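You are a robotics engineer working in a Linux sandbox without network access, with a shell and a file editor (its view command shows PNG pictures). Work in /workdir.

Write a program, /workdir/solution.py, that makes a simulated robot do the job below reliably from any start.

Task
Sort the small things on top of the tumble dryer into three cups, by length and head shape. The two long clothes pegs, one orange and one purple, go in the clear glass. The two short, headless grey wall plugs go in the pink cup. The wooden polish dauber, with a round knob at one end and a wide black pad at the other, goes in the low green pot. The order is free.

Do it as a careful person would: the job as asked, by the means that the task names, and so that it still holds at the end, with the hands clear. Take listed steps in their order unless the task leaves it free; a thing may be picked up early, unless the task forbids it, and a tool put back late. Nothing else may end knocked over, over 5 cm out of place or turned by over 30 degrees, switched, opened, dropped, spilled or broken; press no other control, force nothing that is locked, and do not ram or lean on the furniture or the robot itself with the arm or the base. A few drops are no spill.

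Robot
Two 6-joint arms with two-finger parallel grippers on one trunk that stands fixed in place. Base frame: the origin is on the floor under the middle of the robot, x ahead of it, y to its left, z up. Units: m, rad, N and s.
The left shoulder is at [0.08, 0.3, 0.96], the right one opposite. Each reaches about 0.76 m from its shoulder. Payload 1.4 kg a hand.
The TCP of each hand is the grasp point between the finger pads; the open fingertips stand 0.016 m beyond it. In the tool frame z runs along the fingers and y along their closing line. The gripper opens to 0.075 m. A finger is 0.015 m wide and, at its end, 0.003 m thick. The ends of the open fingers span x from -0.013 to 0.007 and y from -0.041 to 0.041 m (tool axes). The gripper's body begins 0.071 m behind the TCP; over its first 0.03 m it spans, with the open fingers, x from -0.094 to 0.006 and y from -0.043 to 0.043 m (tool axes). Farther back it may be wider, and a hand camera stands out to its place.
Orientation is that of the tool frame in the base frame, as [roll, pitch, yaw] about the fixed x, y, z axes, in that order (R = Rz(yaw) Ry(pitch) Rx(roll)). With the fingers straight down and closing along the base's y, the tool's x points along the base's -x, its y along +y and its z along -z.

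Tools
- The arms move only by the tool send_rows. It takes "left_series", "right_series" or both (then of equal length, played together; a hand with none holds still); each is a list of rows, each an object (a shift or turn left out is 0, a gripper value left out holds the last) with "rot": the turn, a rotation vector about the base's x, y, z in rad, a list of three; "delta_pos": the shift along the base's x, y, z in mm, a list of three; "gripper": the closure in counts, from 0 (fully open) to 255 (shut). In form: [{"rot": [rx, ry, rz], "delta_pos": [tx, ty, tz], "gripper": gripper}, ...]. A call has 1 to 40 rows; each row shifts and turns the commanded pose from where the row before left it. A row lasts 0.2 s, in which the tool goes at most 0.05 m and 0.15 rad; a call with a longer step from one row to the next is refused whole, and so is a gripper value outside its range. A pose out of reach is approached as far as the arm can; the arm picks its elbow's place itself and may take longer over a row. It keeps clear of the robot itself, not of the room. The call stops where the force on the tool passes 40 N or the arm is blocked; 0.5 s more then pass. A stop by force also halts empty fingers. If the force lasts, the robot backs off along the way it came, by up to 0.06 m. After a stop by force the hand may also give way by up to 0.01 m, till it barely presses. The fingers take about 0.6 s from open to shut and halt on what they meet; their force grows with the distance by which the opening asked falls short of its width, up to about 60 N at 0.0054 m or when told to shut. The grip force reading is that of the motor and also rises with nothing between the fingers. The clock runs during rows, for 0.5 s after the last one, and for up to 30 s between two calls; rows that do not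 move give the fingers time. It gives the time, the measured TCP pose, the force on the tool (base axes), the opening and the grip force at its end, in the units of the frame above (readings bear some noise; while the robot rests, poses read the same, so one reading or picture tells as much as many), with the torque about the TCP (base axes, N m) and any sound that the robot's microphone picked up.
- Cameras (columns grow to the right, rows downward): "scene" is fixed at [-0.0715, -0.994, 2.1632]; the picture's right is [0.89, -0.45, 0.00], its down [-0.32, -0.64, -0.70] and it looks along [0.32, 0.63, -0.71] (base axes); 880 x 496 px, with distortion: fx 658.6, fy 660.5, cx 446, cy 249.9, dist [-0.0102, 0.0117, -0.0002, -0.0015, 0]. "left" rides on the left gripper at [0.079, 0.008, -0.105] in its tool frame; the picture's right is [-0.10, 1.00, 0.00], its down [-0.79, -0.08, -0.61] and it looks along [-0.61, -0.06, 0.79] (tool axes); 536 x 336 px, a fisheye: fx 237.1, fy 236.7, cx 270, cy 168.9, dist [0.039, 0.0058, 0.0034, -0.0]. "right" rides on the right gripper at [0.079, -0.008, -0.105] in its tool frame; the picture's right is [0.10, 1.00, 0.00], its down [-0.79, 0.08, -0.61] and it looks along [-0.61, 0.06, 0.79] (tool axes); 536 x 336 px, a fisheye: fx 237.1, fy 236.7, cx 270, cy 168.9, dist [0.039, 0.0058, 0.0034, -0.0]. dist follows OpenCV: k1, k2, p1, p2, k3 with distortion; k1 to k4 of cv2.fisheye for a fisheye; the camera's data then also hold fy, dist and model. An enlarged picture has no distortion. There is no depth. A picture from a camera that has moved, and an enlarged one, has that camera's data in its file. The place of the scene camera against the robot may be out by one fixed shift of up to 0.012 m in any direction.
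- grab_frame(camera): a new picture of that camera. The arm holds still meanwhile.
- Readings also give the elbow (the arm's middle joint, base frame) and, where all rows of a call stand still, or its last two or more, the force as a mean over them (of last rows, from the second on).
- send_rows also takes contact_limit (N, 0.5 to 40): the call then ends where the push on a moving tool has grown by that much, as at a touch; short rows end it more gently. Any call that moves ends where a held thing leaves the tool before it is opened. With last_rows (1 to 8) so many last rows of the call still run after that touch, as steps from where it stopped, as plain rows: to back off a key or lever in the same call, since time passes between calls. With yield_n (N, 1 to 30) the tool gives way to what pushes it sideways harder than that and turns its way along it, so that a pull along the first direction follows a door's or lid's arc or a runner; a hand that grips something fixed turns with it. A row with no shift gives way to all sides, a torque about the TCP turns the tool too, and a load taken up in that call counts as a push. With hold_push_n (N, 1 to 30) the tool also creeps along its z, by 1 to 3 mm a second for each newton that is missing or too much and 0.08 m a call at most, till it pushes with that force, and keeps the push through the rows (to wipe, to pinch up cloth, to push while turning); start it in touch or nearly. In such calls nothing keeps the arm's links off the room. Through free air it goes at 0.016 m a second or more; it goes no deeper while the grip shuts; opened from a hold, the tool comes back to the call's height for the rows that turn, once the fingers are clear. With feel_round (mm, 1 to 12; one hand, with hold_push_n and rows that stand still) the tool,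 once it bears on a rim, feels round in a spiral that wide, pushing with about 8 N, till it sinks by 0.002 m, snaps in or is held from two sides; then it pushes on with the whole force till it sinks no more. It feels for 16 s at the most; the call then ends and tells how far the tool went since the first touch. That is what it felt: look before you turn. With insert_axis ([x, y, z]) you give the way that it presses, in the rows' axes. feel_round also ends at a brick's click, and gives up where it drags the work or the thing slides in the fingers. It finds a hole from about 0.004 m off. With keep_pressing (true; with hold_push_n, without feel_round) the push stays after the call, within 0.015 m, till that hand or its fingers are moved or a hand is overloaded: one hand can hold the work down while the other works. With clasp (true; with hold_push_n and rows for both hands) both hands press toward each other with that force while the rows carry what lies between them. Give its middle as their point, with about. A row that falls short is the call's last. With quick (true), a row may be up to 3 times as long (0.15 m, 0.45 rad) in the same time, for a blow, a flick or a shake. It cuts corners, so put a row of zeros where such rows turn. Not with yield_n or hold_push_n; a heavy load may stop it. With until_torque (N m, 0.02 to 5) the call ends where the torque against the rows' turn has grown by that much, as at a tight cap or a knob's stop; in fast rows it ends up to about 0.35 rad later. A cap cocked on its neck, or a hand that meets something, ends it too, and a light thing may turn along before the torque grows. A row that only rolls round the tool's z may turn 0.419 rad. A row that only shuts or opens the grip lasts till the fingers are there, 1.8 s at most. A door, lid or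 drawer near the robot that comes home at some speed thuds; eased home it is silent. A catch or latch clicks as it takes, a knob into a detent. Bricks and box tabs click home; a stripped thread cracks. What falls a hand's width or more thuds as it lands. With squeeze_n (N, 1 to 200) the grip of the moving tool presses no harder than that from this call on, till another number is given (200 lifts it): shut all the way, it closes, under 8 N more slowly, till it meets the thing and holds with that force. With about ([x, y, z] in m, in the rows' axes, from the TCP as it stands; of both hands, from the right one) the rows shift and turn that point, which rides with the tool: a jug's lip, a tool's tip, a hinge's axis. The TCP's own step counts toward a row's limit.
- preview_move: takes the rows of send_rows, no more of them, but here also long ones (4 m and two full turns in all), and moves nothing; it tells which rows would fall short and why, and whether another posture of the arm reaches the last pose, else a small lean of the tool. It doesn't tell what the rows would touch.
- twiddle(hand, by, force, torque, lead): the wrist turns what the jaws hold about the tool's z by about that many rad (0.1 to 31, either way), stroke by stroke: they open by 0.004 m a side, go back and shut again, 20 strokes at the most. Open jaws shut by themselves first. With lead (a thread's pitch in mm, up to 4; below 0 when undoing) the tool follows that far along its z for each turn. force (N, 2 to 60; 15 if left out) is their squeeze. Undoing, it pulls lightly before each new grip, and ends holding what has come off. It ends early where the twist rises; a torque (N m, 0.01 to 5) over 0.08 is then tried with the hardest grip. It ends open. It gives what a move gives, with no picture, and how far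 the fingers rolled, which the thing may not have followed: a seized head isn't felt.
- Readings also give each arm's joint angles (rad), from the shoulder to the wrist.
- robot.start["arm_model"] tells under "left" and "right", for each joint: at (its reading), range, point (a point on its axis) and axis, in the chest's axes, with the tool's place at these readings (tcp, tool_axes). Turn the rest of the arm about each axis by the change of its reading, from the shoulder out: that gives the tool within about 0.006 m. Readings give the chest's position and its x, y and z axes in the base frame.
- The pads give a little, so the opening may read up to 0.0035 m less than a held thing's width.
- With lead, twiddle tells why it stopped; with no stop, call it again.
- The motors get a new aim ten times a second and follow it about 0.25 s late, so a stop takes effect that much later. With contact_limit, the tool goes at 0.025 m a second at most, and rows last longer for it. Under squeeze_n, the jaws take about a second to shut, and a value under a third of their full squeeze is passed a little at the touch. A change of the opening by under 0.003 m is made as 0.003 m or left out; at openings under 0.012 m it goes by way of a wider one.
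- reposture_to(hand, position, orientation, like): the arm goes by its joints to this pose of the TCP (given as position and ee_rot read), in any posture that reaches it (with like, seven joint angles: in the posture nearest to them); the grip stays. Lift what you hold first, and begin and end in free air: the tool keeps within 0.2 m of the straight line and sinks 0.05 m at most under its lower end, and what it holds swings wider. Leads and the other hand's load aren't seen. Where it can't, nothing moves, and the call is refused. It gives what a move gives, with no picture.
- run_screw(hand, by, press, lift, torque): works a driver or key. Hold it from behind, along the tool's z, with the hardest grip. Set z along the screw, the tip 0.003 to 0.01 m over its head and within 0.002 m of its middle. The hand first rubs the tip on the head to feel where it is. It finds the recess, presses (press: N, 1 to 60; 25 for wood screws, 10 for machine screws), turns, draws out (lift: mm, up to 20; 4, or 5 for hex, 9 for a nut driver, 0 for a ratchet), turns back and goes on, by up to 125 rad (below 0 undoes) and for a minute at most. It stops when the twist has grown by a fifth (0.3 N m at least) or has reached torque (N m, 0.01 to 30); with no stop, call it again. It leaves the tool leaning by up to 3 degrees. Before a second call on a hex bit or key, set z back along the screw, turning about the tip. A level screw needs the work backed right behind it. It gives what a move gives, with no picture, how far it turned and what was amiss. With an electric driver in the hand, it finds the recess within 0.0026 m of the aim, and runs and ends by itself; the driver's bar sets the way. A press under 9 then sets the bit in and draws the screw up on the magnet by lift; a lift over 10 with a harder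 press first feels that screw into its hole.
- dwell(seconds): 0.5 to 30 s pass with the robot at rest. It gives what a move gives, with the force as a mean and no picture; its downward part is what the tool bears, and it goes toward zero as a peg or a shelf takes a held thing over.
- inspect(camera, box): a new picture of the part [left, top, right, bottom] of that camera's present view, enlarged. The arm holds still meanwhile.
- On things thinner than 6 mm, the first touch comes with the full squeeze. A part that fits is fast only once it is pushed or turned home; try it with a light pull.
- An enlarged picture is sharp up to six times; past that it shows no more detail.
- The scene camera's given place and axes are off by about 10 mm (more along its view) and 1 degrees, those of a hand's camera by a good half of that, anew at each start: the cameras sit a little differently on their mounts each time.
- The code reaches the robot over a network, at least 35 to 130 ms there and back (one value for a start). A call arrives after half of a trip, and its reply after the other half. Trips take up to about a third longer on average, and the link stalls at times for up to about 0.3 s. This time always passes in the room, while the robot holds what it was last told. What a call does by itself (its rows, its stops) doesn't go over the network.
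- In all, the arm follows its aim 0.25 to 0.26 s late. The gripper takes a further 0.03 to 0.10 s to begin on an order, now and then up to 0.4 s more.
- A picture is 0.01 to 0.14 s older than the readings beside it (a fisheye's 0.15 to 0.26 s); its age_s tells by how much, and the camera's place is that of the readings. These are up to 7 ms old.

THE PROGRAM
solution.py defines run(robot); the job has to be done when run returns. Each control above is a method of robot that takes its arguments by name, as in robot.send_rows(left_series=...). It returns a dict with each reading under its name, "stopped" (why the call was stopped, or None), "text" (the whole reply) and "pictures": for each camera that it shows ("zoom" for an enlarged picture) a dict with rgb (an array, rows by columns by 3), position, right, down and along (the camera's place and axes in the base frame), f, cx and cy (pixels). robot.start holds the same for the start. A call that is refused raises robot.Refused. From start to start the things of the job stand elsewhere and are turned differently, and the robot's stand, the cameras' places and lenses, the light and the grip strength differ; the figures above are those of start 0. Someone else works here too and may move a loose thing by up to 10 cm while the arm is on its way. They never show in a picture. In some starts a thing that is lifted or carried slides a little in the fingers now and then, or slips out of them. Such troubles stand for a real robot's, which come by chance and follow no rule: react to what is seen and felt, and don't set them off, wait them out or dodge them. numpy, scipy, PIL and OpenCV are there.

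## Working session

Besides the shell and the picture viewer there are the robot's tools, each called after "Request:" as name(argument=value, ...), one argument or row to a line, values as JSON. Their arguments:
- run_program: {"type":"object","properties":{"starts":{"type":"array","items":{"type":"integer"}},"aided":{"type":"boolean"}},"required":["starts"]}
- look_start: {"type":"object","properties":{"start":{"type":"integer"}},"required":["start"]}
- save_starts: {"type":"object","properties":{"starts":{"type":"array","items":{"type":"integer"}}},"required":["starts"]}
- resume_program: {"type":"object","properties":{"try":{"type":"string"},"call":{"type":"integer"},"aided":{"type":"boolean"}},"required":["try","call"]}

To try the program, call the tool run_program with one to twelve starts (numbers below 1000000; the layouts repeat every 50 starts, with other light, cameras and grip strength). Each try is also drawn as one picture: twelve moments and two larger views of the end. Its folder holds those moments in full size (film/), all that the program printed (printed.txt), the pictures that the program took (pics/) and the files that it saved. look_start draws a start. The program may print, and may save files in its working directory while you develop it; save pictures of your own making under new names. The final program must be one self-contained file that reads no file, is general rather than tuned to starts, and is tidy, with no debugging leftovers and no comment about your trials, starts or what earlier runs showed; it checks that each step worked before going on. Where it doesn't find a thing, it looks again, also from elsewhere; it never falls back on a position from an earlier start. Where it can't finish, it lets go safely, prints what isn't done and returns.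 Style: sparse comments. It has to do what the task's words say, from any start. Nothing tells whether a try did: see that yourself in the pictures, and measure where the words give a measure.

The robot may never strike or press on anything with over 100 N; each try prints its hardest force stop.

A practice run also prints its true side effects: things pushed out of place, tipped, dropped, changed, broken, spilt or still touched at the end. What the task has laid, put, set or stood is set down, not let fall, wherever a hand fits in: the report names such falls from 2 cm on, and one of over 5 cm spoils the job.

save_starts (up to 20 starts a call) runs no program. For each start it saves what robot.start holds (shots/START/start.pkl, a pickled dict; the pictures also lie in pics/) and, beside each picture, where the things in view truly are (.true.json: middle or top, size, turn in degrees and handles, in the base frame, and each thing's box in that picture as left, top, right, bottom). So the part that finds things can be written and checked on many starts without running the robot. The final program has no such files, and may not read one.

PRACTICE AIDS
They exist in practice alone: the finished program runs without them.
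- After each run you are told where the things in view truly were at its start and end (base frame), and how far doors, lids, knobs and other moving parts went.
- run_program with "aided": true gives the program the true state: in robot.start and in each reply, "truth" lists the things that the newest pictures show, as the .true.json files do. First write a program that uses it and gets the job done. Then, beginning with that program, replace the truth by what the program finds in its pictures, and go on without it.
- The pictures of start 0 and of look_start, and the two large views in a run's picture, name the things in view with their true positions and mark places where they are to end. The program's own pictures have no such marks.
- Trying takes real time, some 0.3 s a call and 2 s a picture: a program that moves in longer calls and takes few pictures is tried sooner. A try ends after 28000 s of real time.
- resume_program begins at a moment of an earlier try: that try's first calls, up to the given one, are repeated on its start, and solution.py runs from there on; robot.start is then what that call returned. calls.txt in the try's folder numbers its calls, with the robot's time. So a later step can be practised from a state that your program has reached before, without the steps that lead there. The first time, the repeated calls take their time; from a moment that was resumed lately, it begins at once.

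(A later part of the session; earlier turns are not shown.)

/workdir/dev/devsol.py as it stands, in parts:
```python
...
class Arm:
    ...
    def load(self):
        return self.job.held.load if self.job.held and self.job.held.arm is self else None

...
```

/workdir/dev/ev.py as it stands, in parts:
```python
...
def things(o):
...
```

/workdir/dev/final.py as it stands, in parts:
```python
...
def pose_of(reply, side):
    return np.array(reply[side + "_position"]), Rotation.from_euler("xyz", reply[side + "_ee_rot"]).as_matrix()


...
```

Request:
run_program(
  starts=[24,32,64,59,37,28,26,18,33,39],
  aided=true,
)

```text
start 24: the program ran to its end; ended at 343 s after 179 calls; force stops 0; side effects: none; picture: runs/013_start24/film.png
truly, at the start (base frame, m): grey wall plug middle [0.36, 0.076, 0.854], turned 16.0 degrees; dose cup top [0.577, 0.137, 0.854], turned -21.0 degrees; grey wall plug middle [0.467, 0.091, 0.854], turned 17.0 degrees; orange clothes peg middle [0.497, -0.194, 0.855], turned -78.0 degrees; tooth glass top [0.608, -0.28, 0.862], turned 8.0 degrees; purple clothes peg middle [0.422, -0.297, 0.855], turned -54.0 degrees; polish dauber middle [0.475, -0.082, 0.892], turned 118.0 degrees; travel pot top [0.649, -0.149, 0.854], turned -74.0 degrees; purple clothes peg jaw middle [0.413, -0.301, 0.855], turned to -0.0 degrees (shut 0.0, open 20.0); tumble dryer start button middle [0.344, -0.295, 0.76], slid to -0.0 (shut 0.0, open 0.002); orange clothes peg jaw middle [0.487, -0.194, 0.855], turned to -0.0 degrees (shut 0.0, open 20.0); tumble dryer power button middle [0.344, -0.19, 0.76], slid to -0.0 (shut 0.0, open 0.002); tumble dryer water tank middle [0.418, 0.148, 0.768], slid to 0.0 (shut 0.0, open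 0.2); tooth glass middle [0.608, -0.28, 0.896], turned 8.0 degrees; pink dosing cup middle [0.577, 0.137, 0.88], turned -21.0 degrees; green travel pot middle [0.649, -0.149, 0.868], turned -74.0 degrees
truly, at the end (base frame, m): grey wall plug middle [0.572, 0.134, 0.858], turned 63.0 degrees; dose cup top [0.579, 0.137, 0.854], turned -21.0 degrees; grey wall plug middle [0.584, 0.148, 0.858], turned -122.0 degrees; tooth glass top [0.608, -0.28, 0.862], turned 8.0 degrees; purple clothes peg middle [0.61, -0.287, 0.9], turned -179.0 degrees; polish dauber middle [0.651, -0.144, 0.896], turned 103.0 degrees; travel pot top [0.649, -0.149, 0.854], turned -74.0 degrees; tumble dryer start button middle [0.344, -0.295, 0.76], slid to -0.0 (shut 0.0, open 0.002); tumble dryer power button middle [0.344, -0.19, 0.76], slid to -0.0 (shut 0.0, open 0.002); purple clothes peg jaw middle [0.611, -0.278, 0.901], turned to -0.0 degrees (shut 0.0, open 20.0); tooth glass middle [0.608, -0.28, 0.896], turned 8.0 degrees
truly, parts that move: purple clothes peg jaw turns from 0 (shut) to 20 (open) degrees: -0 at the start, -0 to -0 on the way, -0 at the end; tumble dryer start button slides from 0 (shut) to 2 (open) mm: -0 at the start, -0 to -0 on the way, -0 at the end; orange clothes peg jaw turns from 0 (shut) to 20 (open) degrees: -0 at the start, -0 to -0 on the way, -0 at the end; tumble dryer power button slides from 0 (shut) to 2 (open) mm: -0 at the start, -0 to -0 on the way, -0 at the end; tumble dryer water tank slides from 0 (shut) to 200 (open) mm: 0 at the start, 0 to 0 on the way, 0 at the end; tumble dryer program dial turns from 0 (shut) to 315 (open) degrees: -0 at the start, -0 to -0 on the way, -0 at the end; tumble dryer door turns from 0 (shut) to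 130 (open) degrees: 0 at the start, 0 to 0 on the way, 0 at the end
Looking again: the plug is not seen in its place

start 32: the program ran to its end; ended at 391 s after 191 calls; force stops 0; side effects: none; picture: runs/013_start32/film.png
truly, at the start (base frame, m): grey wall plug middle [0.409, 0.252, 0.854], turned -178.0 degrees; dose cup top [0.584, 0.189, 0.854], turned 163.0 degrees; grey wall plug middle [0.501, 0.299, 0.854], turned -126.0 degrees; orange clothes peg middle [0.429, 0.062, 0.855], turned -80.0 degrees; tooth glass top [0.616, -0.209, 0.862], turned 31.0 degrees; purple clothes peg middle [0.425, -0.112, 0.855], turned 77.0 degrees; polish dauber middle [0.521, 0.105, 0.892], turned -102.0 degrees; travel pot top [0.626, 0.053, 0.854], turned 166.0 degrees; tumble dryer start button middle [0.344, -0.245, 0.76], slid to -0.0 (shut 0.0, open 0.002); tumble dryer water tank middle [0.418, 0.198, 0.768], slid to 0.0 (shut 0.0, open 0.2); purple clothes peg jaw middle [0.434, -0.116, 0.855], turned to -0.0 degrees (shut 0.0, open 20.0); tumble dryer power button middle [0.344, -0.14, 0.76], slid to -0.0 (shut 0.0, open 0.002); pink dosing cup middle [0.584, 0.189, 0.88], turned 163.0 degrees; tooth glass middle [0.616, -0.209, 0.896], turned 31.0 degrees; orange clothes peg jaw middle [0.419, 0.062, 0.855], turned to -0.0 degrees (shut 0.0, open 20.0); tumble dryer program dial middle [0.336, 0.015, 0.776], turned to -0.0 degrees (shut 0.0, open 315.0)
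truly, at the end (base frame, m): dose cup top [0.585, 0.189, 0.854], turned 163.0 degrees; orange clothes peg middle [0.62, -0.217, 0.898], turned -169.0 degrees; tooth glass top [0.616, -0.209, 0.862], turned 31.0 degrees; purple clothes peg middle [0.621, -0.213, 0.887], turned -146.0 degrees; polish dauber middle [0.625, 0.056, 0.896], turned -104.0 degrees; travel pot top [0.626, 0.053, 0.854], turned 166.0 degrees; tumble dryer start button middle [0.344, -0.245, 0.76], slid to -0.0 (shut 0.0, open 0.002); tumble dryer water tank middle [0.418, 0.198, 0.768], slid to 0.0 (shut 0.0, open 0.2)
truly, parts that move: tumble dryer start button slides from 0 (shut) to 2 (open) mm: -0 at the start, -0 to -0 on the way, -0 at the end; tumble dryer water tank slides from 0 (shut) to 200 (open) mm: 0 at the start, 0 to 0 on the way, 0 at the end; purple clothes peg jaw turns from 0 (shut) to 20 (open) degrees: -0 at the start, -0 to -0 on the way, -0 at the end; tumble dryer power button slides from 0 (shut) to 2 (open) mm: -0 at the start, -0 to -0 on the way, -0 at the end; orange clothes peg jaw turns from 0 (shut) to 20 (open) degrees: -0 at the start, -0 to -0 on the way, -0 at the end; tumble dryer program dial turns from 0 (shut) to 315 (open) degrees: -0 at the start, -0 to -0 on the way, -0 at the end; dehumidifier dial turns from 0 (shut) to 180 (open) degrees: 0 at the start, 0 to 0 on the way, 0 at the end

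start 64: the program ran to its end; ended at 399 s after 200 calls; force stops 0; side effects: none; picture: runs/013_start64/film.png
truly, at the start (base frame, m): grey wall plug middle [0.468, 0.29, 0.854], turned -7.0 degrees; dose cup top [0.601, 0.175, 0.854], turned -127.0 degrees; grey wall plug middle [0.413, 0.156, 0.854], turned 154.0 degrees; orange clothes peg middle [0.426, -0.137, 0.855], turned -170.0 degrees; tooth glass top [0.703, -0.081, 0.862], turned -176.0 degrees; purple clothes peg middle [0.487, -0.183, 0.855], turned -19.0 degrees; polish dauber middle [0.568, 0.089, 0.892], turned -52.0 degrees; travel pot top [0.66, 0.028, 0.854], turned -84.0 degrees; tumble dryer start button middle [0.394, -0.245, 0.76], slid to -0.0 (shut 0.0, open 0.002); purple clothes peg jaw middle [0.482, -0.192, 0.855], turned to -0.0 degrees (shut 0.0, open 20.0); orange clothes peg jaw middle [0.426, -0.127, 0.855], turned to -0.0 degrees (shut 0.0, open 20.0); tumble dryer power button middle [0.394, -0.14, 0.76], slid to -0.0 (shut 0.0, open 0.002); tumble dryer program dial middle [0.386, 0.015, 0.776], turned to -0.0 degrees (shut 0.0, open 315.0); salt block middle [0.747, -0.19, 0.88], turned -88.0 degrees; tooth glass middle [0.703, -0.081, 0.896], turned -176.0 degrees; tumble dryer water tank middle [0.468, 0.198, 0.768], slid to 0.0 (shut 0.0, open 0.2)
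truly, at the end (base frame, m): grey wall plug middle [0.602, 0.172, 0.866], turned 81.0 degrees; dose cup top [0.605, 0.174, 0.854], turned -127.0 degrees; grey wall plug middle [0.611, 0.172, 0.858], turned -103.0 degrees; tooth glass top [0.703, -0.081, 0.862], turned -176.0 degrees; purple clothes peg middle [0.705, -0.084, 0.9], turned -161.0 degrees; polish dauber middle [0.657, 0.026, 0.896], turned -52.0 degrees; travel pot top [0.661, 0.027, 0.854], turned -84.0 degrees; tumble dryer start button middle [0.394, -0.245, 0.76], slid to -0.0 (shut 0.0, open 0.002); tumble dryer water tank middle [0.468, 0.198, 0.768], slid to 0.0 (shut 0.0, open 0.2)
truly, parts that move: tumble dryer start button slides from 0 (shut) to 2 (open) mm: -0 at the start, -0 to -0 on the way, -0 at the end; purple clothes peg jaw turns from 0 (shut) to 20 (open) degrees: -0 at the start, -0 to -0 on the way, -0 at the end; orange clothes peg jaw turns from 0 (shut) to 20 (open) degrees: -0 at the start, -0 to -0 on the way, -0 at the end; tumble dryer power button slides from 0 (shut) to 2 (open) mm: -0 at the start, -0 to -0 on the way, -0 at the end; tumble dryer program dial turns from 0 (shut) to 315 (open) degrees: -0 at the start, -0 to -0 on the way, -0 at the end; tumble dryer water tank slides from 0 (shut) to 200 (open) mm: 0 at the start, 0 to 0 on the way, 0 at the end; tumble dryer door turns from 0 (shut) to 130 (open) degrees: 0 at the start, 0 to 0 on the way, 0 at the end

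start 59: the program ran to its end; ended at 357 s after 184 calls; force stops 0; side effects: none; picture: runs/013_start59/film.png
truly, at the start (base frame, m): grey wall plug middle [0.397, 0.16, 0.854], turned 84.0 degrees; dose cup top [0.48, 0.229, 0.854], turned -34.0 degrees; grey wall plug middle [0.388, 0.245, 0.854], turned 161.0 degrees; orange clothes peg middle [0.356, 0.038, 0.855], turned -101.0 degrees; tooth glass top [0.527, -0.254, 0.862], turned 72.0 degrees; purple clothes peg middle [0.374, -0.19, 0.855], turned 157.0 degrees; polish dauber middle [0.423, 0.05, 0.892], turned 170.0 degrees; travel pot top [0.506, 0.07, 0.854], turned 27.0 degrees; pink dosing cup middle [0.48, 0.229, 0.88], turned -34.0 degrees; tumble dryer start button middle [0.344, -0.245, 0.76], slid to -0.0 (shut 0.0, open 0.002); purple clothes peg jaw middle [0.379, -0.181, 0.855], turned to -0.0 degrees (shut 0.0, open 20.0); tumble dryer water tank middle [0.418, 0.198, 0.768], slid to 0.0 (shut 0.0, open 0.2); tumble dryer power button middle [0.344, -0.14, 0.76], slid to -0.0 (shut 0.0, open 0.002); tooth glass middle [0.527, -0.254, 0.896], turned 72.0 degrees; green travel pot middle [0.506, 0.07, 0.868], turned 27.0 degrees; orange clothes peg jaw middle [0.347, 0.041, 0.855], turned to -0.0 degrees (shut 0.0, open 20.0)
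truly, at the end (base frame, m): orange clothes peg middle [0.528, -0.262, 0.898], turned 177.0 degrees; tooth glass top [0.527, -0.254, 0.862], turned 72.0 degrees; purple clothes peg middle [0.53, -0.257, 0.887], turned -163.0 degrees; polish dauber middle [0.509, 0.068, 0.896], turned 176.0 degrees; travel pot top [0.506, 0.07, 0.854], turned 27.0 degrees; orange clothes peg jaw middle [0.529, -0.253, 0.901], turned to -0.0 degrees (shut 0.0, open 20.0); tooth glass middle [0.527, -0.254, 0.896], turned 72.0 degrees; pink dosing cup middle [0.48, 0.229, 0.88], turned -34.0 degrees; purple clothes peg jaw middle [0.528, -0.248, 0.888], turned to -0.0 degrees (shut 0.0, open 20.0); tumble dryer start button middle [0.344, -0.245, 0.76], slid to -0.0 (shut 0.0, open 0.002); tumble dryer water tank middle [0.418, 0.198, 0.768], slid to 0.0 (shut 0.0, open 0.2)
truly, parts that move: tumble dryer start button slides from 0 (shut) to 2 (open) mm: -0 at the start, -0 to -0 on the way, -0 at the end; purple clothes peg jaw turns from 0 (shut) to 20 (open) degrees: -0 at the start, -0 to -0 on the way, -0 at the end; tumble dryer water tank slides from 0 (shut) to 200 (open) mm: 0 at the start, 0 to 0 on the way, 0 at the end; tumble dryer power button slides from 0 (shut) to 2 (open) mm: -0 at the start, -0 to -0 on the way, -0 at the end; orange clothes peg jaw turns from 0 (shut) to 20 (open) degrees: -0 at the start, -0 to -0 on the way, -0 at the end; tumble dryer program dial turns from 0 (shut) to 315 (open) degrees: -0 at the start, -0 to -0 on the way, -0 at the end; spin dryer lid turns from 0 (shut) to 100 (open) degrees: -0 at the start, -0 to -0 on the way, -0 at the end
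Looking again: the orange peg is not seen in its place

start 37: the program ran to its end; ended at 286 s after 152 calls; force stops 0; side effects: none; picture: runs/013_start37/film.png
truly, at the start (base frame, m): grey wall plug middle [0.495, 0.158, 0.854], turned 102.0 degrees; dose cup top [0.567, 0.257, 0.854], turned 92.0 degrees; grey wall plug middle [0.43, 0.093, 0.854], turned 22.0 degrees; orange clothes peg middle [0.365, -0.177, 0.855], turned 103.0 degrees; tooth glass top [0.499, -0.182, 0.862], turned 155.0 degrees; purple clothes peg middle [0.46, -0.044, 0.855], turned 8.0 degrees; polish dauber middle [0.587, -0.049, 0.892], turned 2.0 degrees; travel pot top [0.668, -0.028, 0.854], turned -99.0 degrees; orange clothes peg jaw middle [0.375, -0.177, 0.855], turned to -0.0 degrees (shut 0.0, open 20.0); tumble dryer start button middle [0.344, -0.245, 0.76], slid to -0.0 (shut 0.0, open 0.002); tooth glass middle [0.499, -0.182, 0.896], turned 155.0 degrees; tumble dryer water tank middle [0.418, 0.198, 0.768], slid to 0.0 (shut 0.0, open 0.2); pink dosing cup middle [0.567, 0.257, 0.88], turned 92.0 degrees; tumble dryer power button middle [0.344, -0.14, 0.76], slid to -0.0 (shut 0.0, open 0.002); purple clothes peg jaw middle [0.46, -0.054, 0.855], turned to -0.0 degrees (shut 0.0, open 20.0); tumble dryer program dial middle [0.336, 0.015, 0.776], turned to -0.0 degrees (shut 0.0, open 315.0)
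truly, at the end (base frame, m): grey wall plug middle [0.572, 0.255, 0.866], turned 73.0 degrees; dose cup top [0.567, 0.257, 0.854], turned 92.0 degrees; grey wall plug middle [0.571, 0.256, 0.858], turned 81.0 degrees; orange clothes peg middle [0.503, -0.185, 0.887], turned -156.0 degrees; tooth glass top [0.5, -0.182, 0.862], turned 155.0 degrees; purple clothes peg middle [0.495, -0.204, 0.898], turned -146.0 degrees; polish dauber middle [0.673, -0.025, 0.896], turned 2.0 degrees; travel pot top [0.668, -0.028, 0.854], turned -99.0 degrees; tumble dryer start button middle [0.344, -0.245, 0.76], slid to -0.0 (shut 0.0, open 0.002); pink dosing cup middle [0.567, 0.257, 0.88], turned 92.0 degrees; purple clothes peg jaw middle [0.504, -0.202, 0.9], turned to -0.0 degrees (shut 0.0, open 20.0); tumble dryer water tank middle [0.418, 0.198, 0.768], slid to 0.0 (shut 0.0, open 0.2); tooth glass middle [0.5, -0.182, 0.896], turned 155.0 degrees
truly, parts that move: orange clothes peg jaw turns from 0 (shut) to 20 (open) degrees: -0 at the start, -0 to -0 on the way, -0 at the end; tumble dryer start button slides from 0 (shut) to 2 (open) mm: -0 at the start, -0 to -0 on the way, -0 at the end; tumble dryer water tank slides from 0 (shut) to 200 (open) mm: 0 at the start, 0 to 0 on the way, 0 at the end; tumble dryer power button slides from 0 (shut) to 2 (open) mm: -0 at the start, -0 to -0 on the way, -0 at the end; purple clothes peg jaw turns from 0 (shut) to 20 (open) degrees: -0 at the start, -0 to -0 on the way, -0 at the end; tumble dryer program dial turns from 0 (shut) to 315 (open) degrees: -0 at the start, -0 to -0 on the way, -0 at the end; detergent cupboard light button slides from 0 (shut) to 2 (open) mm: -0 at the start, -0 to -0 on the way, -0 at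 the end

start 28: the program ran to its end; ended at 370 s after 189 calls; force stops 0; side effects: none; picture: runs/013_start28/film.png
truly, at the start (base frame, m): grey wall plug middle [0.463, 0.14, 0.854], turned -149.0 degrees; dose cup top [0.542, 0.241, 0.854], turned -8.0 degrees; grey wall plug middle [0.559, 0.139, 0.854], turned 8.0 degrees; orange clothes peg middle [0.406, 0.053, 0.855], turned -38.0 degrees; tooth glass top [0.539, -0.118, 0.862], turned -61.0 degrees; purple clothes peg middle [0.474, -0.272, 0.855], turned 16.0 degrees; polish dauber middle [0.61, 0.141, 0.892], turned 78.0 degrees; travel pot top [0.673, -0.042, 0.854], turned 94.0 degrees; purple clothes peg jaw middle [0.475, -0.282, 0.855], turned to -0.0 degrees (shut 0.0, open 20.0); tumble dryer start button middle [0.344, -0.245, 0.76], slid to -0.0 (shut 0.0, open 0.002); tumble dryer water tank middle [0.418, 0.198, 0.768], slid to 0.0 (shut 0.0, open 0.2); pink dosing cup middle [0.542, 0.241, 0.88], turned -8.0 degrees; tumble dryer power button middle [0.344, -0.14, 0.76], slid to -0.0 (shut 0.0, open 0.002); tooth glass middle [0.539, -0.118, 0.896], turned -61.0 degrees; orange clothes peg jaw middle [0.399, 0.046, 0.855], turned to -0.0 degrees (shut 0.0, open 20.0); tumble dryer program dial middle [0.336, 0.015, 0.776], turned to -0.0 degrees (shut 0.0, open 315.0)
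truly, at the end (base frame, m): grey wall plug middle [0.545, 0.255, 0.862], turned 77.0 degrees; dose cup top [0.541, 0.241, 0.854], turned -8.0 degrees; grey wall plug middle [0.54, 0.24, 0.858], turned -129.0 degrees; purple clothes peg middle [0.542, -0.123, 0.9], turned -156.0 degrees; polish dauber middle [0.672, -0.043, 0.896], turned 37.0 degrees; travel pot top [0.673, -0.042, 0.854], turned 94.0 degrees; tumble dryer start button middle [0.344, -0.245, 0.76], slid to -0.0 (shut 0.0, open 0.002); pink dosing cup middle [0.541, 0.241, 0.88], turned -8.0 degrees; tumble dryer water tank middle [0.418, 0.198, 0.768], slid to 0.0 (shut 0.0, open 0.2)
truly, parts that move: purple clothes peg jaw turns from 0 (shut) to 20 (open) degrees: -0 at the start, -0 to -0 on the way, -0 at the end; tumble dryer start button slides from 0 (shut) to 2 (open) mm: -0 at the start, -0 to -0 on the way, -0 at the end; tumble dryer water tank slides from 0 (shut) to 200 (open) mm: 0 at the start, 0 to 0 on the way, 0 at the end; tumble dryer power button slides from 0 (shut) to 2 (open) mm: -0 at the start, -0 to -0 on the way, -0 at the end; orange clothes peg jaw turns from 0 (shut) to 20 (open) degrees: -0 at the start, -0 to -0 on the way, -0 at the end; tumble dryer program dial turns from 0 (shut) to 315 (open) degrees: -0 at the start, -0 to -0 on the way, -0 at the end; spin dryer lid turns from 0 (shut) to 100 (open) degrees: -0 at the start, -0 to -0 on the way, -0 at the end; spin dryer switch turns from 0 (shut) to 90 (open) degrees: -0 at the start, -0 to -0 on the way, -0 at the end

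start 26: the program ran to its end; ended at 377 s after 188 calls; force stops 0; side effects: none; picture: runs/013_start26/film.png
truly, at the start (base frame, m): grey wall plug middle [0.431, 0.197, 0.854], turned 173.0 degrees; dose cup top [0.58, 0.274, 0.854], turned 99.0 degrees; grey wall plug middle [0.419, 0.253, 0.854], turned -159.0 degrees; orange clothes peg middle [0.482, -0.094, 0.855], turned 145.0 degrees; tooth glass top [0.674, -0.196, 0.862], turned -78.0 degrees; purple clothes peg middle [0.56, -0.141, 0.855], turned -134.0 degrees; polish dauber middle [0.494, 0.04, 0.892], turned 163.0 degrees; travel pot top [0.652, 0.091, 0.854], turned -174.0 degrees; tumble dryer water tank middle [0.468, 0.248, 0.768], slid to 0.0 (shut 0.0, open 0.2); tumble dryer start button middle [0.394, -0.195, 0.76], slid to -0.0 (shut 0.0, open 0.002); pink dosing cup middle [0.58, 0.274, 0.88], turned 99.0 degrees; purple clothes peg jaw middle [0.554, -0.133, 0.855], turned to -0.0 degrees (shut 0.0, open 20.0); orange clothes peg jaw middle [0.489, -0.087, 0.855], turned to -0.0 degrees (shut 0.0, open 20.0); tumble dryer power button middle [0.394, -0.09, 0.76], slid to -0.0 (shut 0.0, open 0.002); tumble dryer program dial middle [0.386, 0.065, 0.776], turned to -0.0 degrees (shut 0.0, open 315.0); tooth glass middle [0.674, -0.196, 0.896], turned -78.0 degrees
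truly, at the end (base frame, m): dose cup top [0.58, 0.274, 0.854], turned 99.0 degrees; orange clothes peg middle [0.684, -0.207, 0.892], turned -166.0 degrees; tooth glass top [0.674, -0.196, 0.862], turned -78.0 degrees; purple clothes peg middle [0.677, -0.198, 0.887], turned -160.0 degrees; polish dauber middle [0.648, 0.093, 0.896], turned 179.0 degrees; travel pot top [0.652, 0.091, 0.854], turned -173.0 degrees; pink dosing cup middle [0.58, 0.274, 0.88], turned 99.0 degrees; tumble dryer water tank middle [0.468, 0.248, 0.768], slid to 0.0 (shut 0.0, open 0.2); tumble dryer start button middle [0.394, -0.195, 0.76], slid to -0.0 (shut 0.0, open 0.002)
truly, parts that move: tumble dryer water tank slides from 0 (shut) to 200 (open) mm: 0 at the start, 0 to 0 on the way, 0 at the end; tumble dryer start button slides from 0 (shut) to 2 (open) mm: -0 at the start, -0 to -0 on the way, -0 at the end; purple clothes peg jaw turns from 0 (shut) to 20 (open) degrees: -0 at the start, -0 to -0 on the way, -0 at the end; orange clothes peg jaw turns from 0 (shut) to 20 (open) degrees: -0 at the start, -0 to -0 on the way, -0 at the end; tumble dryer power button slides from 0 (shut) to 2 (open) mm: -0 at the start, -0 to -0 on the way, -0 at the end; tumble dryer program dial turns from 0 (shut) to 315 (open) degrees: -0 at the start, -0 to -0 on the way, -0 at the end; tumble dryer door turns from 0 (shut) to 130 (open) degrees: 0 at the start, 0 to 0 on the way, 0 at the end
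Looking again: the orange peg is not seen in its place

start 18: the program ran to its end; ended at 515 s after 261 calls; force stops 0; side effects: none; picture: runs/013_start18/film.png
truly, at the start (base frame, m): grey wall plug middle [0.503, 0.09, 0.854], turned 11.0 degrees; dose cup top [0.677, 0.264, 0.854], turned -21.0 degrees; grey wall plug middle [0.388, 0.149, 0.854], turned -12.0 degrees; orange clothes peg middle [0.491, -0.067, 0.855], turned 56.0 degrees; tooth glass top [0.595, -0.175, 0.862], turned 45.0 degrees; purple clothes peg middle [0.38, -0.225, 0.855], turned 28.0 degrees; polish dauber middle [0.609, -0.044, 0.892], turned -41.0 degrees; travel pot top [0.724, -0.086, 0.854], turned -120.0 degrees; purple clothes peg jaw middle [0.383, -0.234, 0.855], turned to -0.0 degrees (shut 0.0, open 20.0); tumble dryer start button middle [0.344, -0.245, 0.76], slid to -0.0 (shut 0.0, open 0.002); tumble dryer water tank middle [0.418, 0.198, 0.768], slid to 0.0 (shut 0.0, open 0.2); tumble dryer power button middle [0.344, -0.14, 0.76], slid to -0.0 (shut 0.0, open 0.002); tooth glass middle [0.595, -0.175, 0.896], turned 45.0 degrees; orange clothes peg jaw middle [0.498, -0.074, 0.855], turned to -0.0 degrees (shut 0.0, open 20.0); pink dosing cup middle [0.677, 0.264, 0.88], turned -21.0 degrees; tumble dryer program dial middle [0.336, 0.015, 0.776], turned to -0.0 degrees (shut 0.0, open 315.0)
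truly, at the end (base frame, m): dose cup top [0.679, 0.264, 0.854], turned -21.0 degrees; orange clothes peg middle [0.6, -0.181, 0.887], turned -157.0 degrees; tooth glass top [0.595, -0.175, 0.862], turned 45.0 degrees; purple clothes peg middle [0.595, -0.178, 0.9], turned -164.0 degrees; polish dauber middle [0.723, -0.087, 0.896], turned -59.0 degrees; travel pot top [0.724, -0.086, 0.854], turned -120.0 degrees; tumble dryer start button middle [0.344, -0.245, 0.76], slid to -0.0 (shut 0.0, open 0.002); tumble dryer water tank middle [0.418, 0.198, 0.768], slid to 0.0 (shut 0.0, open 0.2)
truly, parts that move: purple clothes peg jaw turns from 0 (shut) to 20 (open) degrees: -0 at the start, -0 to -0 on the way, -0 at the end; tumble dryer start button slides from 0 (shut) to 2 (open) mm: -0 at the start, -0 to -0 on the way, -0 at the end; tumble dryer water tank slides from 0 (shut) to 200 (open) mm: 0 at the start, 0 to 0 on the way, 0 at the end; tumble dryer power button slides from 0 (shut) to 2 (open) mm: -0 at the start, -0 to -0 on the way, -0 at the end; orange clothes peg jaw turns from 0 (shut) to 20 (open) degrees: -0 at the start, -0 to -0 on the way, -0 at the end; tumble dryer program dial turns from 0 (shut) to 315 (open) degrees: -0 at the start, -0 to -0 on the way, -0 at the end; tumble dryer door turns from 0 (shut) to 130 (open) degrees: 0 at the start, 0 to 0 on the way, 0 at the end; spin dryer lid turns from 0 (shut) to 100 (open) degrees: -0 at the start, -0 to -0 on the way, -0 at the end
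Looking again: the plug is not seen in its place

start 33: the program ran to its end; ended at 355 s after 183 calls; force stops 0; side effects: none; picture: runs/013_start33/film.png
truly, at the start (base frame, m): grey wall plug middle [0.498, 0.095, 0.854], turned 35.0 degrees; dose cup top [0.702, 0.22, 0.854], turned -66.0 degrees; grey wall plug middle [0.592, 0.227, 0.854], turned 161.0 degrees; orange clothes peg middle [0.505, -0.019, 0.855], turned 158.0 degrees; tooth glass top [0.519, -0.113, 0.862], turned -78.0 degrees; purple clothes peg middle [0.475, -0.261, 0.855], turned -122.0 degrees; polish dauber middle [0.562, 0.087, 0.892], turned 108.0 degrees; travel pot top [0.642, -0.045, 0.854], turned 7.0 degrees; purple clothes peg jaw middle [0.468, -0.254, 0.855], turned to -0.0 degrees (shut 0.0, open 20.0); tumble dryer start button middle [0.344, -0.245, 0.76], slid to -0.0 (shut 0.0, open 0.002); tumble dryer water tank middle [0.418, 0.198, 0.768], slid to 0.0 (shut 0.0, open 0.2); tumble dryer power button middle [0.344, -0.14, 0.76], slid to -0.0 (shut 0.0, open 0.002); tooth glass middle [0.519, -0.113, 0.896], turned -78.0 degrees; tumble dryer program dial middle [0.336, 0.015, 0.776], turned to -0.0 degrees (shut 0.0, open 315.0); orange clothes peg jaw middle [0.51, -0.01, 0.855], turned to -0.0 degrees (shut 0.0, open 20.0); pink dosing cup middle [0.702, 0.22, 0.88], turned -66.0 degrees
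truly, at the end (base frame, m): grey wall plug middle [0.695, 0.219, 0.858], turned 112.0 degrees; dose cup top [0.702, 0.22, 0.854], turned -66.0 degrees; grey wall plug middle [0.719, 0.217, 0.872], turned -96.0 degrees; orange clothes peg middle [0.504, -0.122, 0.892], turned 106.0 degrees; polish dauber middle [0.64, -0.042, 0.896], turned 64.0 degrees; travel pot top [0.642, -0.045, 0.854], turned 7.0 degrees; tumble dryer start button middle [0.344, -0.245, 0.76], slid to -0.0 (shut 0.0, open 0.002); tumble dryer water tank middle [0.418, 0.198, 0.768], slid to 0.0 (shut 0.0, open 0.2)
truly, parts that move: purple clothes peg jaw turns from 0 (shut) to 20 (open) degrees: -0 at the start, -0 to -0 on the way, -0 at the end; tumble dryer start button slides from 0 (shut) to 2 (open) mm: -0 at the start, -0 to -0 on the way, -0 at the end; tumble dryer water tank slides from 0 (shut) to 200 (open) mm: 0 at the start, 0 to 0 on the way, 0 at the end; tumble dryer power button slides from 0 (shut) to 2 (open) mm: -0 at the start, -0 to -0 on the way, -0 at the end; tumble dryer program dial turns from 0 (shut) to 315 (open) degrees: -0 at the start, -0 to -0 on the way, -0 at the end; orange clothes peg jaw turns from 0 (shut) to 20 (open) degrees: -0 at the start, -0 to -0 on the way, -0 at the end; spin dryer lid turns from 0 (shut) to 100 (open) degrees: -0 at the start, -0 to -0 on the way, -0 at the end
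Looking again: the orange peg is not seen in its place

start 39: the program ran to its end; ended at 289 s after 158 calls; force stops 0; side effects: none; picture: runs/013_start39/film.png
truly, at the start (base frame, m): grey wall plug middle [0.501, 0.238, 0.854], turned -173.0 degrees; dose cup top [0.571, 0.095, 0.854], turned 108.0 degrees; grey wall plug middle [0.551, 0.203, 0.854], turned -77.0 degrees; orange clothes peg middle [0.434, -0.005, 0.855], turned 126.0 degrees; tooth glass top [0.532, -0.199, 0.862], turned -151.0 degrees; purple clothes peg middle [0.516, -0.033, 0.855], turned 153.0 degrees; polish dauber middle [0.65, 0.019, 0.892], turned -178.0 degrees; travel pot top [0.67, 0.129, 0.854], turned 118.0 degrees; tumble dryer water tank middle [0.418, 0.248, 0.768], slid to 0.0 (shut 0.0, open 0.2); tooth glass middle [0.532, -0.199, 0.896], turned -151.0 degrees; tumble dryer start button middle [0.344, -0.195, 0.76], slid to -0.0 (shut 0.0, open 0.002); tumble dryer power button middle [0.344, -0.09, 0.76], slid to -0.0 (shut 0.0, open 0.002); tumble dryer program dial middle [0.336, 0.065, 0.776], turned to -0.0 degrees (shut 0.0, open 315.0); pink dosing cup middle [0.571, 0.095, 0.88], turned 108.0 degrees; purple clothes peg jaw middle [0.522, -0.026, 0.855], turned to -0.0 degrees (shut 0.0, open 20.0); orange clothes peg jaw middle [0.443, -0.001, 0.855], turned to -0.0 degrees (shut 0.0, open 20.0)
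truly, at the end (base frame, m): grey wall plug middle [0.572, 0.089, 0.858], turned 46.0 degrees; dose cup top [0.572, 0.094, 0.854], turned 108.0 degrees; grey wall plug middle [0.577, 0.106, 0.858], turned -45.0 degrees; orange clothes peg middle [0.533, -0.198, 0.891], turned -170.0 degrees; tooth glass top [0.532, -0.199, 0.862], turned -151.0 degrees; purple clothes peg middle [0.54, -0.211, 0.889], turned -163.0 degrees; polish dauber middle [0.667, 0.131, 0.896], turned -164.0 degrees; travel pot top [0.67, 0.129, 0.854], turned 118.0 degrees; tumble dryer water tank middle [0.418, 0.248, 0.768], slid to 0.0 (shut 0.0, open 0.2); purple clothes peg jaw middle [0.536, -0.205, 0.895], turned to -0.0 degrees (shut 0.0, open 20.0); tumble dryer start button middle [0.344, -0.195, 0.76], slid to -0.0 (shut 0.0, open 0.002); tooth glass middle [0.532, -0.199, 0.896], turned -151.0 degrees; orange clothes peg jaw middle [0.534, -0.188, 0.89], turned to -0.0 degrees (shut 0.0, open 20.0)
truly, parts that move: tumble dryer water tank slides from 0 (shut) to 200 (open) mm: 0 at the start, 0 to 0 on the way, 0 at the end; tumble dryer start button slides from 0 (shut) to 2 (open) mm: -0 at the start, -0 to -0 on the way, -0 at the end; tumble dryer power button slides from 0 (shut) to 2 (open) mm: -0 at the start, -0 to -0 on the way, -0 at the end; tumble dryer program dial turns from 0 (shut) to 315 (open) degrees: -0 at the start, -0 to -0 on the way, -0 at the end; purple clothes peg jaw turns from 0 (shut) to 20 (open) degrees: -0 at the start, -0 to -0 on the way, -0 at the end; orange clothes peg jaw turns from 0 (shut) to 20 (open) degrees: -0 at the start, -0 to -0 on the way, -0 at the end
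```

```bash
cd /workdir/dev; export OMP_NUM_THREADS=1 OPENBLAS_NUM_THREADS=1; cp devsol.py v013.py; cat > fin.py <<'E'
"""Last true places of all things against their cups, in aided runs."""
import sys,glob,pickle,numpy as np
from ev import things
G={'grey wall plug':'dose cup','orange clothes peg':'tooth glass','purple clothes peg':'tooth glass','polish dauber':'travel pot'}
for f in sorted(glob.glob(f'/workdir/runs/{sys.argv[1]}_*')):
    st,calls=pickle.load(open(f+'/calls.pkl','rb')); L={}; first={}
    for n,k,o in calls:
        for m,l in things(o).items():
            first.setdefault(m,l)
            if m=='grey wall plug' and len(l)==1 and m in L: l=l+[x for x in L[m] if np.linalg.norm(x[0]-l[0][0])>3][-1:] if len(L[m])<2 else l+[max(L[m],key=lambda x:np.linalg.norm(x[0]-l[0][0]))]
            L[m]=l
    out=[]; ok=True
    for m,c in G.items():
        for p,t in L[m]:
            d=np.linalg.norm((p-L[c][0][0])[:2]); out.append('%s r%d z%d'%(m.split()[0][:3],d,p[2]-850)); ok&=d<30
    print(f.split('/')[-1],'OK ' if ok else 'BAD',' | '.join(out),' cups moved',[int(np.linalg.norm(L[c][0][0]-first[c][0][0])) for c in('dose cup','tooth glass','travel pot')])
E
python fin.py 013; cd ../runs; for r in 24 59 26 18 33; do echo == $r; grep -v '   line\|   grip\|inside' 013_start$r/log.txt | grep -B3 -A1 'TROUBLE' | cut -c1-330 | sed 's/powder box.*salt \[[^]]*\]//'; done
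```

```text
013_start18 OK  gre r14 z29 | gre r6 z8 | ora r7 z37 | pur r3 z50 | pol r1 z46  cups moved [2, 0, 0]
013_start24 OK  gre r7 z8 | gre r12 z8 | ora r5 z37 | pur r7 z50 | pol r5 z46  cups moved [2, 0, 0]
013_start26 OK  gre r5 z8 | gre r8 z8 | ora r14 z42 | pur r3 z37 | pol r4 z46  cups moved [0, 0, 0]
013_start28 OK  gre r14 z12 | gre r1 z8 | ora r6 z37 | pur r5 z50 | pol r1 z46  cups moved [1, 0, 0]
013_start32 OK  gre r7 z8 | gre r7 z8 | ora r8 z48 | pur r6 z37 | pol r3 z46  cups moved [1, 0, 0]
013_start33 OK  gre r7 z8 | gre r17 z22 | ora r17 z42 | pur r11 z38 | pol r3 z46  cups moved [0, 0, 0]
013_start37 OK  gre r5 z16 | gre r4 z8 | ora r4 z37 | pur r22 z48 | pol r5 z46  cups moved [0, 1, 0]
013_start39 OK  gre r5 z8 | gre r13 z8 | ora r1 z41 | pur r14 z39 | pol r3 z46  cups moved [1, 0, 0]
013_start59 OK  gre r2 z16 | gre r5 z8 | ora r8 z48 | pur r4 z37 | pol r3 z46  cups moved [0, 0, 0]
013_start64 OK  gre r3 z16 | gre r6 z8 | ora r3 z37 | pur r3 z50 | pol r4 z46  cups moved [4, 0, 1]
== 24
PLAN @84 plug left tilt 9 -0.006 open 0.034 cost 0.3 rel 2.1 tilt 37 z 45 foot 20
   see @88 plug score 0.59 share 0.98 shift [7. 0.] elbow 0.77
   see @90 plug score 0.00 share 0.98 shift [0.  1.8] elbow 0.80
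TROUBLE the plug is not seen in its place
STOCK @114  | orange peg None* | dauber None* | purple peg None* | plug [449 139 109] | plug [363  76  98]
== 59
PLAN @46 orange peg right tilt 9 0.018 open 0.044 cost 2.7 rel 3.2 tilt 63 z 89 foot 37
   see @50 orange peg score 0.60 share 0.99 shift [1.7 0. ] elbow 0.74
   see @52 orange peg score 0.03 share 0.99 shift [1.7 1.8] elbow 0.82
TROUBLE the orange peg is not seen in its place
STOCK @77  | orange peg [370  95  93] | dauber None* | purple peg [ 375 -184  336] | plug [388 247  73] | plug [395 161 175]
== 26
PLAN @46 orange peg right tilt 9 0.018 open 0.044 cost 1.0 rel 3.2 tilt 63 z 89 foot 37
   see @51 orange peg score 0.69 share 0.99 shift [ 1.7 -1.8] elbow 0.79
   see @53 orange peg score 0.00 share 0.99 shift [0. 0.] elbow 0.90
TROUBLE the orange peg is not seen in its place
STOCK @78  | orange peg [ 455 -182  336] | dauber None* | purple peg [ 557 -138   46] | plug [430 198  85] | plug [418 254 107]
== 18
PLAN @146 plug left tilt 17 -0.006 open 0.034 cost 0.4 rel 2.2 tilt 52 z 52 foot 26
   see @150 plug score 0.52 share 0.98 shift [0. 0.] elbow 0.80
   see @152 plug score 0.08 share 0.98 shift [1.8 1.8] elbow 0.91
TROUBLE the plug is not seen in its place
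STOCK @175  | orange peg [429 -93 280] | dauber None* | purple peg [ 455 -217  280] | plug None* | plug [425 102  97]
== 33
PLAN @45 orange peg left tilt 26 0.018 open 0.044 cost 2.1 rel 4.4 tilt 74 z 95 foot 47
   see @50 orange peg score 0.71 share 0.47 shift [1.8 1.7] elbow 0.78
   see @52 orange peg score -0.00 share 0.99 shift [0. 0.] elbow 0.86
TROUBLE the orange peg is not seen in its place
STOCK @76  | orange peg [552 -56 353] | dauber None* | purple peg [ 469 -259   58] | plug [589 227  73] | plug [496  95 129]
```

```bash
cd /workdir/dev; export OMP_NUM_THREADS=1 OPENBLAS_NUM_THREADS=1; cat t24.py; cat t25.py; cat rerun3.py; cat mv.py
```

```text
"""Monte Carlo: a thing is moved 3-10 cm; is there a grasp?"""
from t_plan import *
rng=np.random.default_rng(int(sys.argv[1])); n=0; bad=[]; C=[]
for s in range(int(sys.argv[1]),int(sys.argv[2])):
    if s==11: continue
    j=job_of(s)
    for name,off in(('salt',(.09,-.16)),('powder box',(.18,.02)),('jug',(.16,.23))): j.fixtures[name].pose=np.r_[j.middle+off+[.05,0],0]
    for t in j.items:
        if t.pose is None or j.cup_of(t).pose is None: continue
        p0=t.pose.copy()
        for _ in range(int(sys.argv[3])):
            while True:
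                a=rng.uniform(0,7); t.pose=p0+np.r_[rng.uniform(.04,.1)*np.array([np.cos(a),np.sin(a)]),0 if t.kind.yaws==ROUND else rng.uniform(-.5,.5)]
                gap=clearance(placed(t.kind.shape.reshape(-1,3),*t.frame()),j.obstacles(t))
                if gap>.012 and np.abs(t.pose[:2]-j.middle).max()<HALF_TOP-.025: break
            n+=1; far=min(np.linalg.norm(t.pose[:2]-[.06,y]) for y in(.3,-.3))
            try: p=j.plan(t); C.append((t.name,p.grasp.cost,p.release.cost if p.release else 99))
            except Trouble: bad.append('%d %s far %.0f gap %.0f'%(s,t.name[:3],far*1000,gap*1000))
        t.done=True; t.pose=None
print(n,len(bad),'relay',sum(c[2]==99 for c in C),'grasp>5',sum(c[1]>5 for c in C),' | '.join(bad))
"""Held thing: truth less model, in radial, tangential, up; and the camera-seen cup's error."""
import pickle,glob,sys,numpy as np
from final import *
from ev import things
from rerun import NM
np.set_printoptions(precision=0,suppress=True,linewidth=200)
for f in sorted(glob.glob(f'/workdir/runs/{sys.argv[1]}_*/looks.pkl')):
    st,calls=pickle.load(open(f.replace('looks','calls'),'rb')); L=[d for d in pickle.load(open(f,'rb')) if d['held']][1::2]; out=[]
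    for d in L:
        c=d['p']+d['R']@(d['load'].min(0)+d['load'].max(0))/2 if 'dauber' not in d['held'] else d['p']+d['R']@d['load'].reshape(9,12,3).mean(1)[[0,-1]].mean(0)
        T=things(calls[d['i']-1][2]).get(NM[d['held']],[])
        if not T: continue
        e=min((x[0]-c*1000 for x in T),key=np.linalg.norm)
        out.append('%s t%2.0f %s'%(d['held'][:3],np.degrees(np.arccos(-d['R'][2,2])),turn(2,-d['q'][0])@e))
    print(f.split('/')[3][9:],' | '.join(out)); print('      sag',np.degrees(L[-1]['params'][:12]*10).round(),L[-1]['params'][18:]*1000)
"""Replay recorded runs through the version that made them; keeps close looks (looks.pkl) and job states at each plan (plans.pkl)."""
import pickle,sys,importlib,numpy as np,copy
from ev import things
from rerun import NM,Rep,End
def rerun(run,ver,limit=400):
    M=importlib.import_module(ver); r=Rep(run); r.calls=r.calls[:limit]; j=M.Job(r); out=[]; plans=[]; f=M.Job.check_place; pf=M.Job.picture; pl=M.Job.plan
    def pic(j,arm):
        j.last=pf(j,arm); return j.last
    def st(j,arm,thing,*a,**k):
        pose=thing.pose.copy(); res=None
        try: res=f(j,arm,thing,*a,**k); return res
        finally:
            view=j.last; T=things(r.calls[r.i-1][2]); p,R=arm.pose()
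            d=dict(run=run,i=r.i,name=thing.name,pose=pose,res=res,params=arm.params.copy(),p=p,R=R,q=arm.q,side=arm.side,at=view.at,axes=view.axes,true=[x[0]/1000 for x in T.get(NM[thing.name],[])],held=None,load=arm.load,
               pic=r.calls[r.i-1][2]['pictures'][view.side],reply={k:v for k,v in j.reply.items() if k not in('pictures','truth')})
            if j.held: d.update(held=j.held.thing.name,grip=j.held.grip)
            out.append(d)
    def plan(j,thing):
        plans.append(dict(i=r.i,name=thing.name,k=j.items.index(thing),middle=j.middle,params=copy.deepcopy(j.calibration.params),things=[(t.name,None if t.pose is None else t.pose.copy(),t.done) for t in [*j.fixtures.values(),*j.items]]))
        return pl(j,thing)
    M.Job.check_place=st; M.Job.picture=pic; M.Job.plan=plan
    try: j.work()
    except End: pass
    M.Job.check_place=f; M.Job.picture=pf; M.Job.plan=pl
    return out,plans
if __name__=='__main__':
    for run in sys.argv[2:]:
        o,p=rerun(run,sys.argv[1]); pickle.dump(o,open(f'/workdir/runs/{run}/looks.pkl','wb')); pickle.dump(p,open(f'/workdir/runs/{run}/plans.pkl','wb')); print(run,len(o),len(p),flush=True)
"""Jumps of things that the hand did not cause."""
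import pickle,glob,sys,numpy as np
from ev import things
np.set_printoptions(precision=0,suppress=True)
for f in sorted(glob.glob(f'/workdir/runs/{sys.argv[1]}_*/calls.pkl')):
    st,calls=pickle.load(open(f,'rb')); last={}; out=''
    for i,(n,k,o) in enumerate(calls):
        if 'left_position' in o: hands=[np.array(o[s+'_position'])*1000 for s in('left','right')]; ws=[o[s+'_width'] for s in('left','right')]
        for nm,l in things(o).items():
            for p,t in l:
                L=last.setdefault(nm,[])
                if L and min(np.linalg.norm((p-q)[:2]) for q in L)>15 and not(nm=='grey wall plug' and len(L)<2):
                    d=[np.linalg.norm((h-p)[:2]) for h in hands]; h=int(np.argmin(d))
                    if p[2]<(896 if 'dauber' in nm else 858) and (ws[h]>.03 or nm in('dose cup','travel pot','tooth glass','salt block')) and not any(np.linalg.norm((p-c)[:2])<35 for m in ('dose cup','travel pot','tooth glass') if m!=nm for c in last.get(m,[])):
                        q=min(L,key=lambda q:np.linalg.norm((hands[h]-q)[:2])); out+=' | @%d %s %.0fmm hand%s'%(i+1,nm,np.linalg.norm((p-q)[:2]),hands[h]-q)
                if not any(np.linalg.norm((p-q)[:2])<15 for q in L): L.append(p)
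    print(f.split('/')[3],out)
```

```bash
cd /workdir/dev; export OMP_NUM_THREADS=1 OPENBLAS_NUM_THREADS=1; cat > sl3.py <<'E'
"""Drift of held things in the read tool frame, and change of the opening, over each carry."""
import pickle,sys,glob,numpy as np
from final import pose_of
from ev import things
np.set_printoptions(precision=0,suppress=True,linewidth=200)
N=0
for f in sorted(glob.glob(f'/workdir/runs/{sys.argv[1]}_*/calls.pkl')):
    st,calls=pickle.load(open(f,'rb')); cur=None; out=[]
    for i,(n,k,o) in enumerate(calls):
        if n!='send_rows': continue
        side='left' if 'left_series' in k else 'right'; w=o[side+'_width']; held=.003<w<.032 and o[side+'_grasp_force']>5
        if held:
            p,R=pose_of(o,side); l=[(R.T@(x[0]-p*1000),m) for m,L in things(o).items() for x in L if any(s in m for s in('peg','plug','dauber'))]
            l=[x for x in l if np.linalg.norm(x[0])<60]
            if l:
                e,m=min(l,key=lambda x:np.linalg.norm(x[0])); cur=cur or []; cur.append((i+1,m,e,w))
        elif cur:
            N+=1; c=[x for x in cur[1:-2] if x[1]==cur[0][1]]
            if len(c)>1:
                E=np.array([x[2] for x in c]); W=np.array([x[3] for x in c])*1000; d=E[-1]-E[0]
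                if np.linalg.norm(d)>float(sys.argv[2]) or np.ptp(W)>.8: out.append('@%d %s %s dw%.1f'%(c[0][0],c[0][1].split()[0][:3],d,W[-1]-W[0]))
            cur=None
    if out: print(f.split('/')[3],' | '.join(out))
print(N)
E
python sl3.py '01[13]' 7; (python t24.py 0 20 3 & python t24.py 20 40 3; wait)
```

```text
011_start15 @36 pol [ 6.  5. -2.] dw0.0 | @100 gre [11.  2.  6.] dw0.0 | @121 gre [17. -2.  5.] dw0.0
011_start21 @61 ora [14.  6. 12.] dw0.0 | @112 gre [19.  6.  1.] dw0.0 | @132 gre [ 5. -3.  3.] dw0.0 | @156 pur [ 9.  8. 12.] dw0.0
011_start51 @57 ora [22. -2.  3.] dw0.0 | @76 pur [20. -3.  3.] dw0.0 | @97 gre [8. 3. 1.] dw0.0
011_start60 @75 ora [ 2.  5. -5.] dw0.0
011_start63 @59 ora [15. -2.  3.] dw0.0
011_start68 @57 ora [11. -4.  1.] dw0.0
011_start72 @35 pol [-3.  1. -8.] dw0.0 | @58 ora [ -2.   3. -10.] dw0.0 | @77 pur [  1.   6. -10.] dw0.0 | @97 gre [ 4. -2.  6.] dw0.0 | @118 gre [ 4. -6.  4.] dw0.0
011_start80 @60 ora [ 0.  5. -7.] dw0.0
011_start81 @156 ora [ 7. -4.  0.] dw0.0
013_start18 @184 ora [10. -0.  1.] dw-0.3 | @203 pur [ 7. -4.  2.] dw0.0
013_start24 @53 ora [5. 1. 7.] dw0.0 | @72 pur [ 8. -1.  2.] dw0.0 | @124 gre [  5.  -3. -12.] dw-0.2 | @144 gre [  2.  -1. -10.] dw0.0
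013_start26 @88 pur [-5. -2. -7.] dw0.0 | @130 gre [ 5. -3.  6.] dw0.0 | @153 ora [-4. -2. -7.] dw0.0
013_start28 @154 pur [ 7. -7.  4.] dw0.0
013_start32 @155 ora [ 4.  3. -7.] dw0.0
013_start33 @35 pol [-5.  4.  3.] dw0.0 | @85 pur [14. -8.  5.] dw-0.3 | @107 gre [ 5.  8. -4.] dw0.0
013_start37 @74 pur [15. 32. -6.] dw0.0 | @117 gre [ 9. -7.  4.] dw0.0
013_start39 @60 ora [20. -0.  4.] dw0.0 | @82 pur [18.  6.  2.] dw0.0 | @103 gre [7. 4. 3.] dw0.0
013_start59 @86 pur [16.  2. 10.] dw0.0 | @106 gre [6. 4. 2.] dw0.0 | @148 ora [-1.  2. 17.] dw0.0
013_start64 @58 ora [19.  4.  9.] dw0.2 | @79 pur [ 5. 10.  2.] dw0.0 | @120 gre [ 1. -2. 10.] dw-0.1 | @140 gre [ 7. -1.  8.] dw0.0 | @164 pur [21. -2.  5.] dw0.0
111
282 0 relay 58 grasp>5 8 
300 1 relay 71 grasp>5 7 30 dau far 766 gap 23
```

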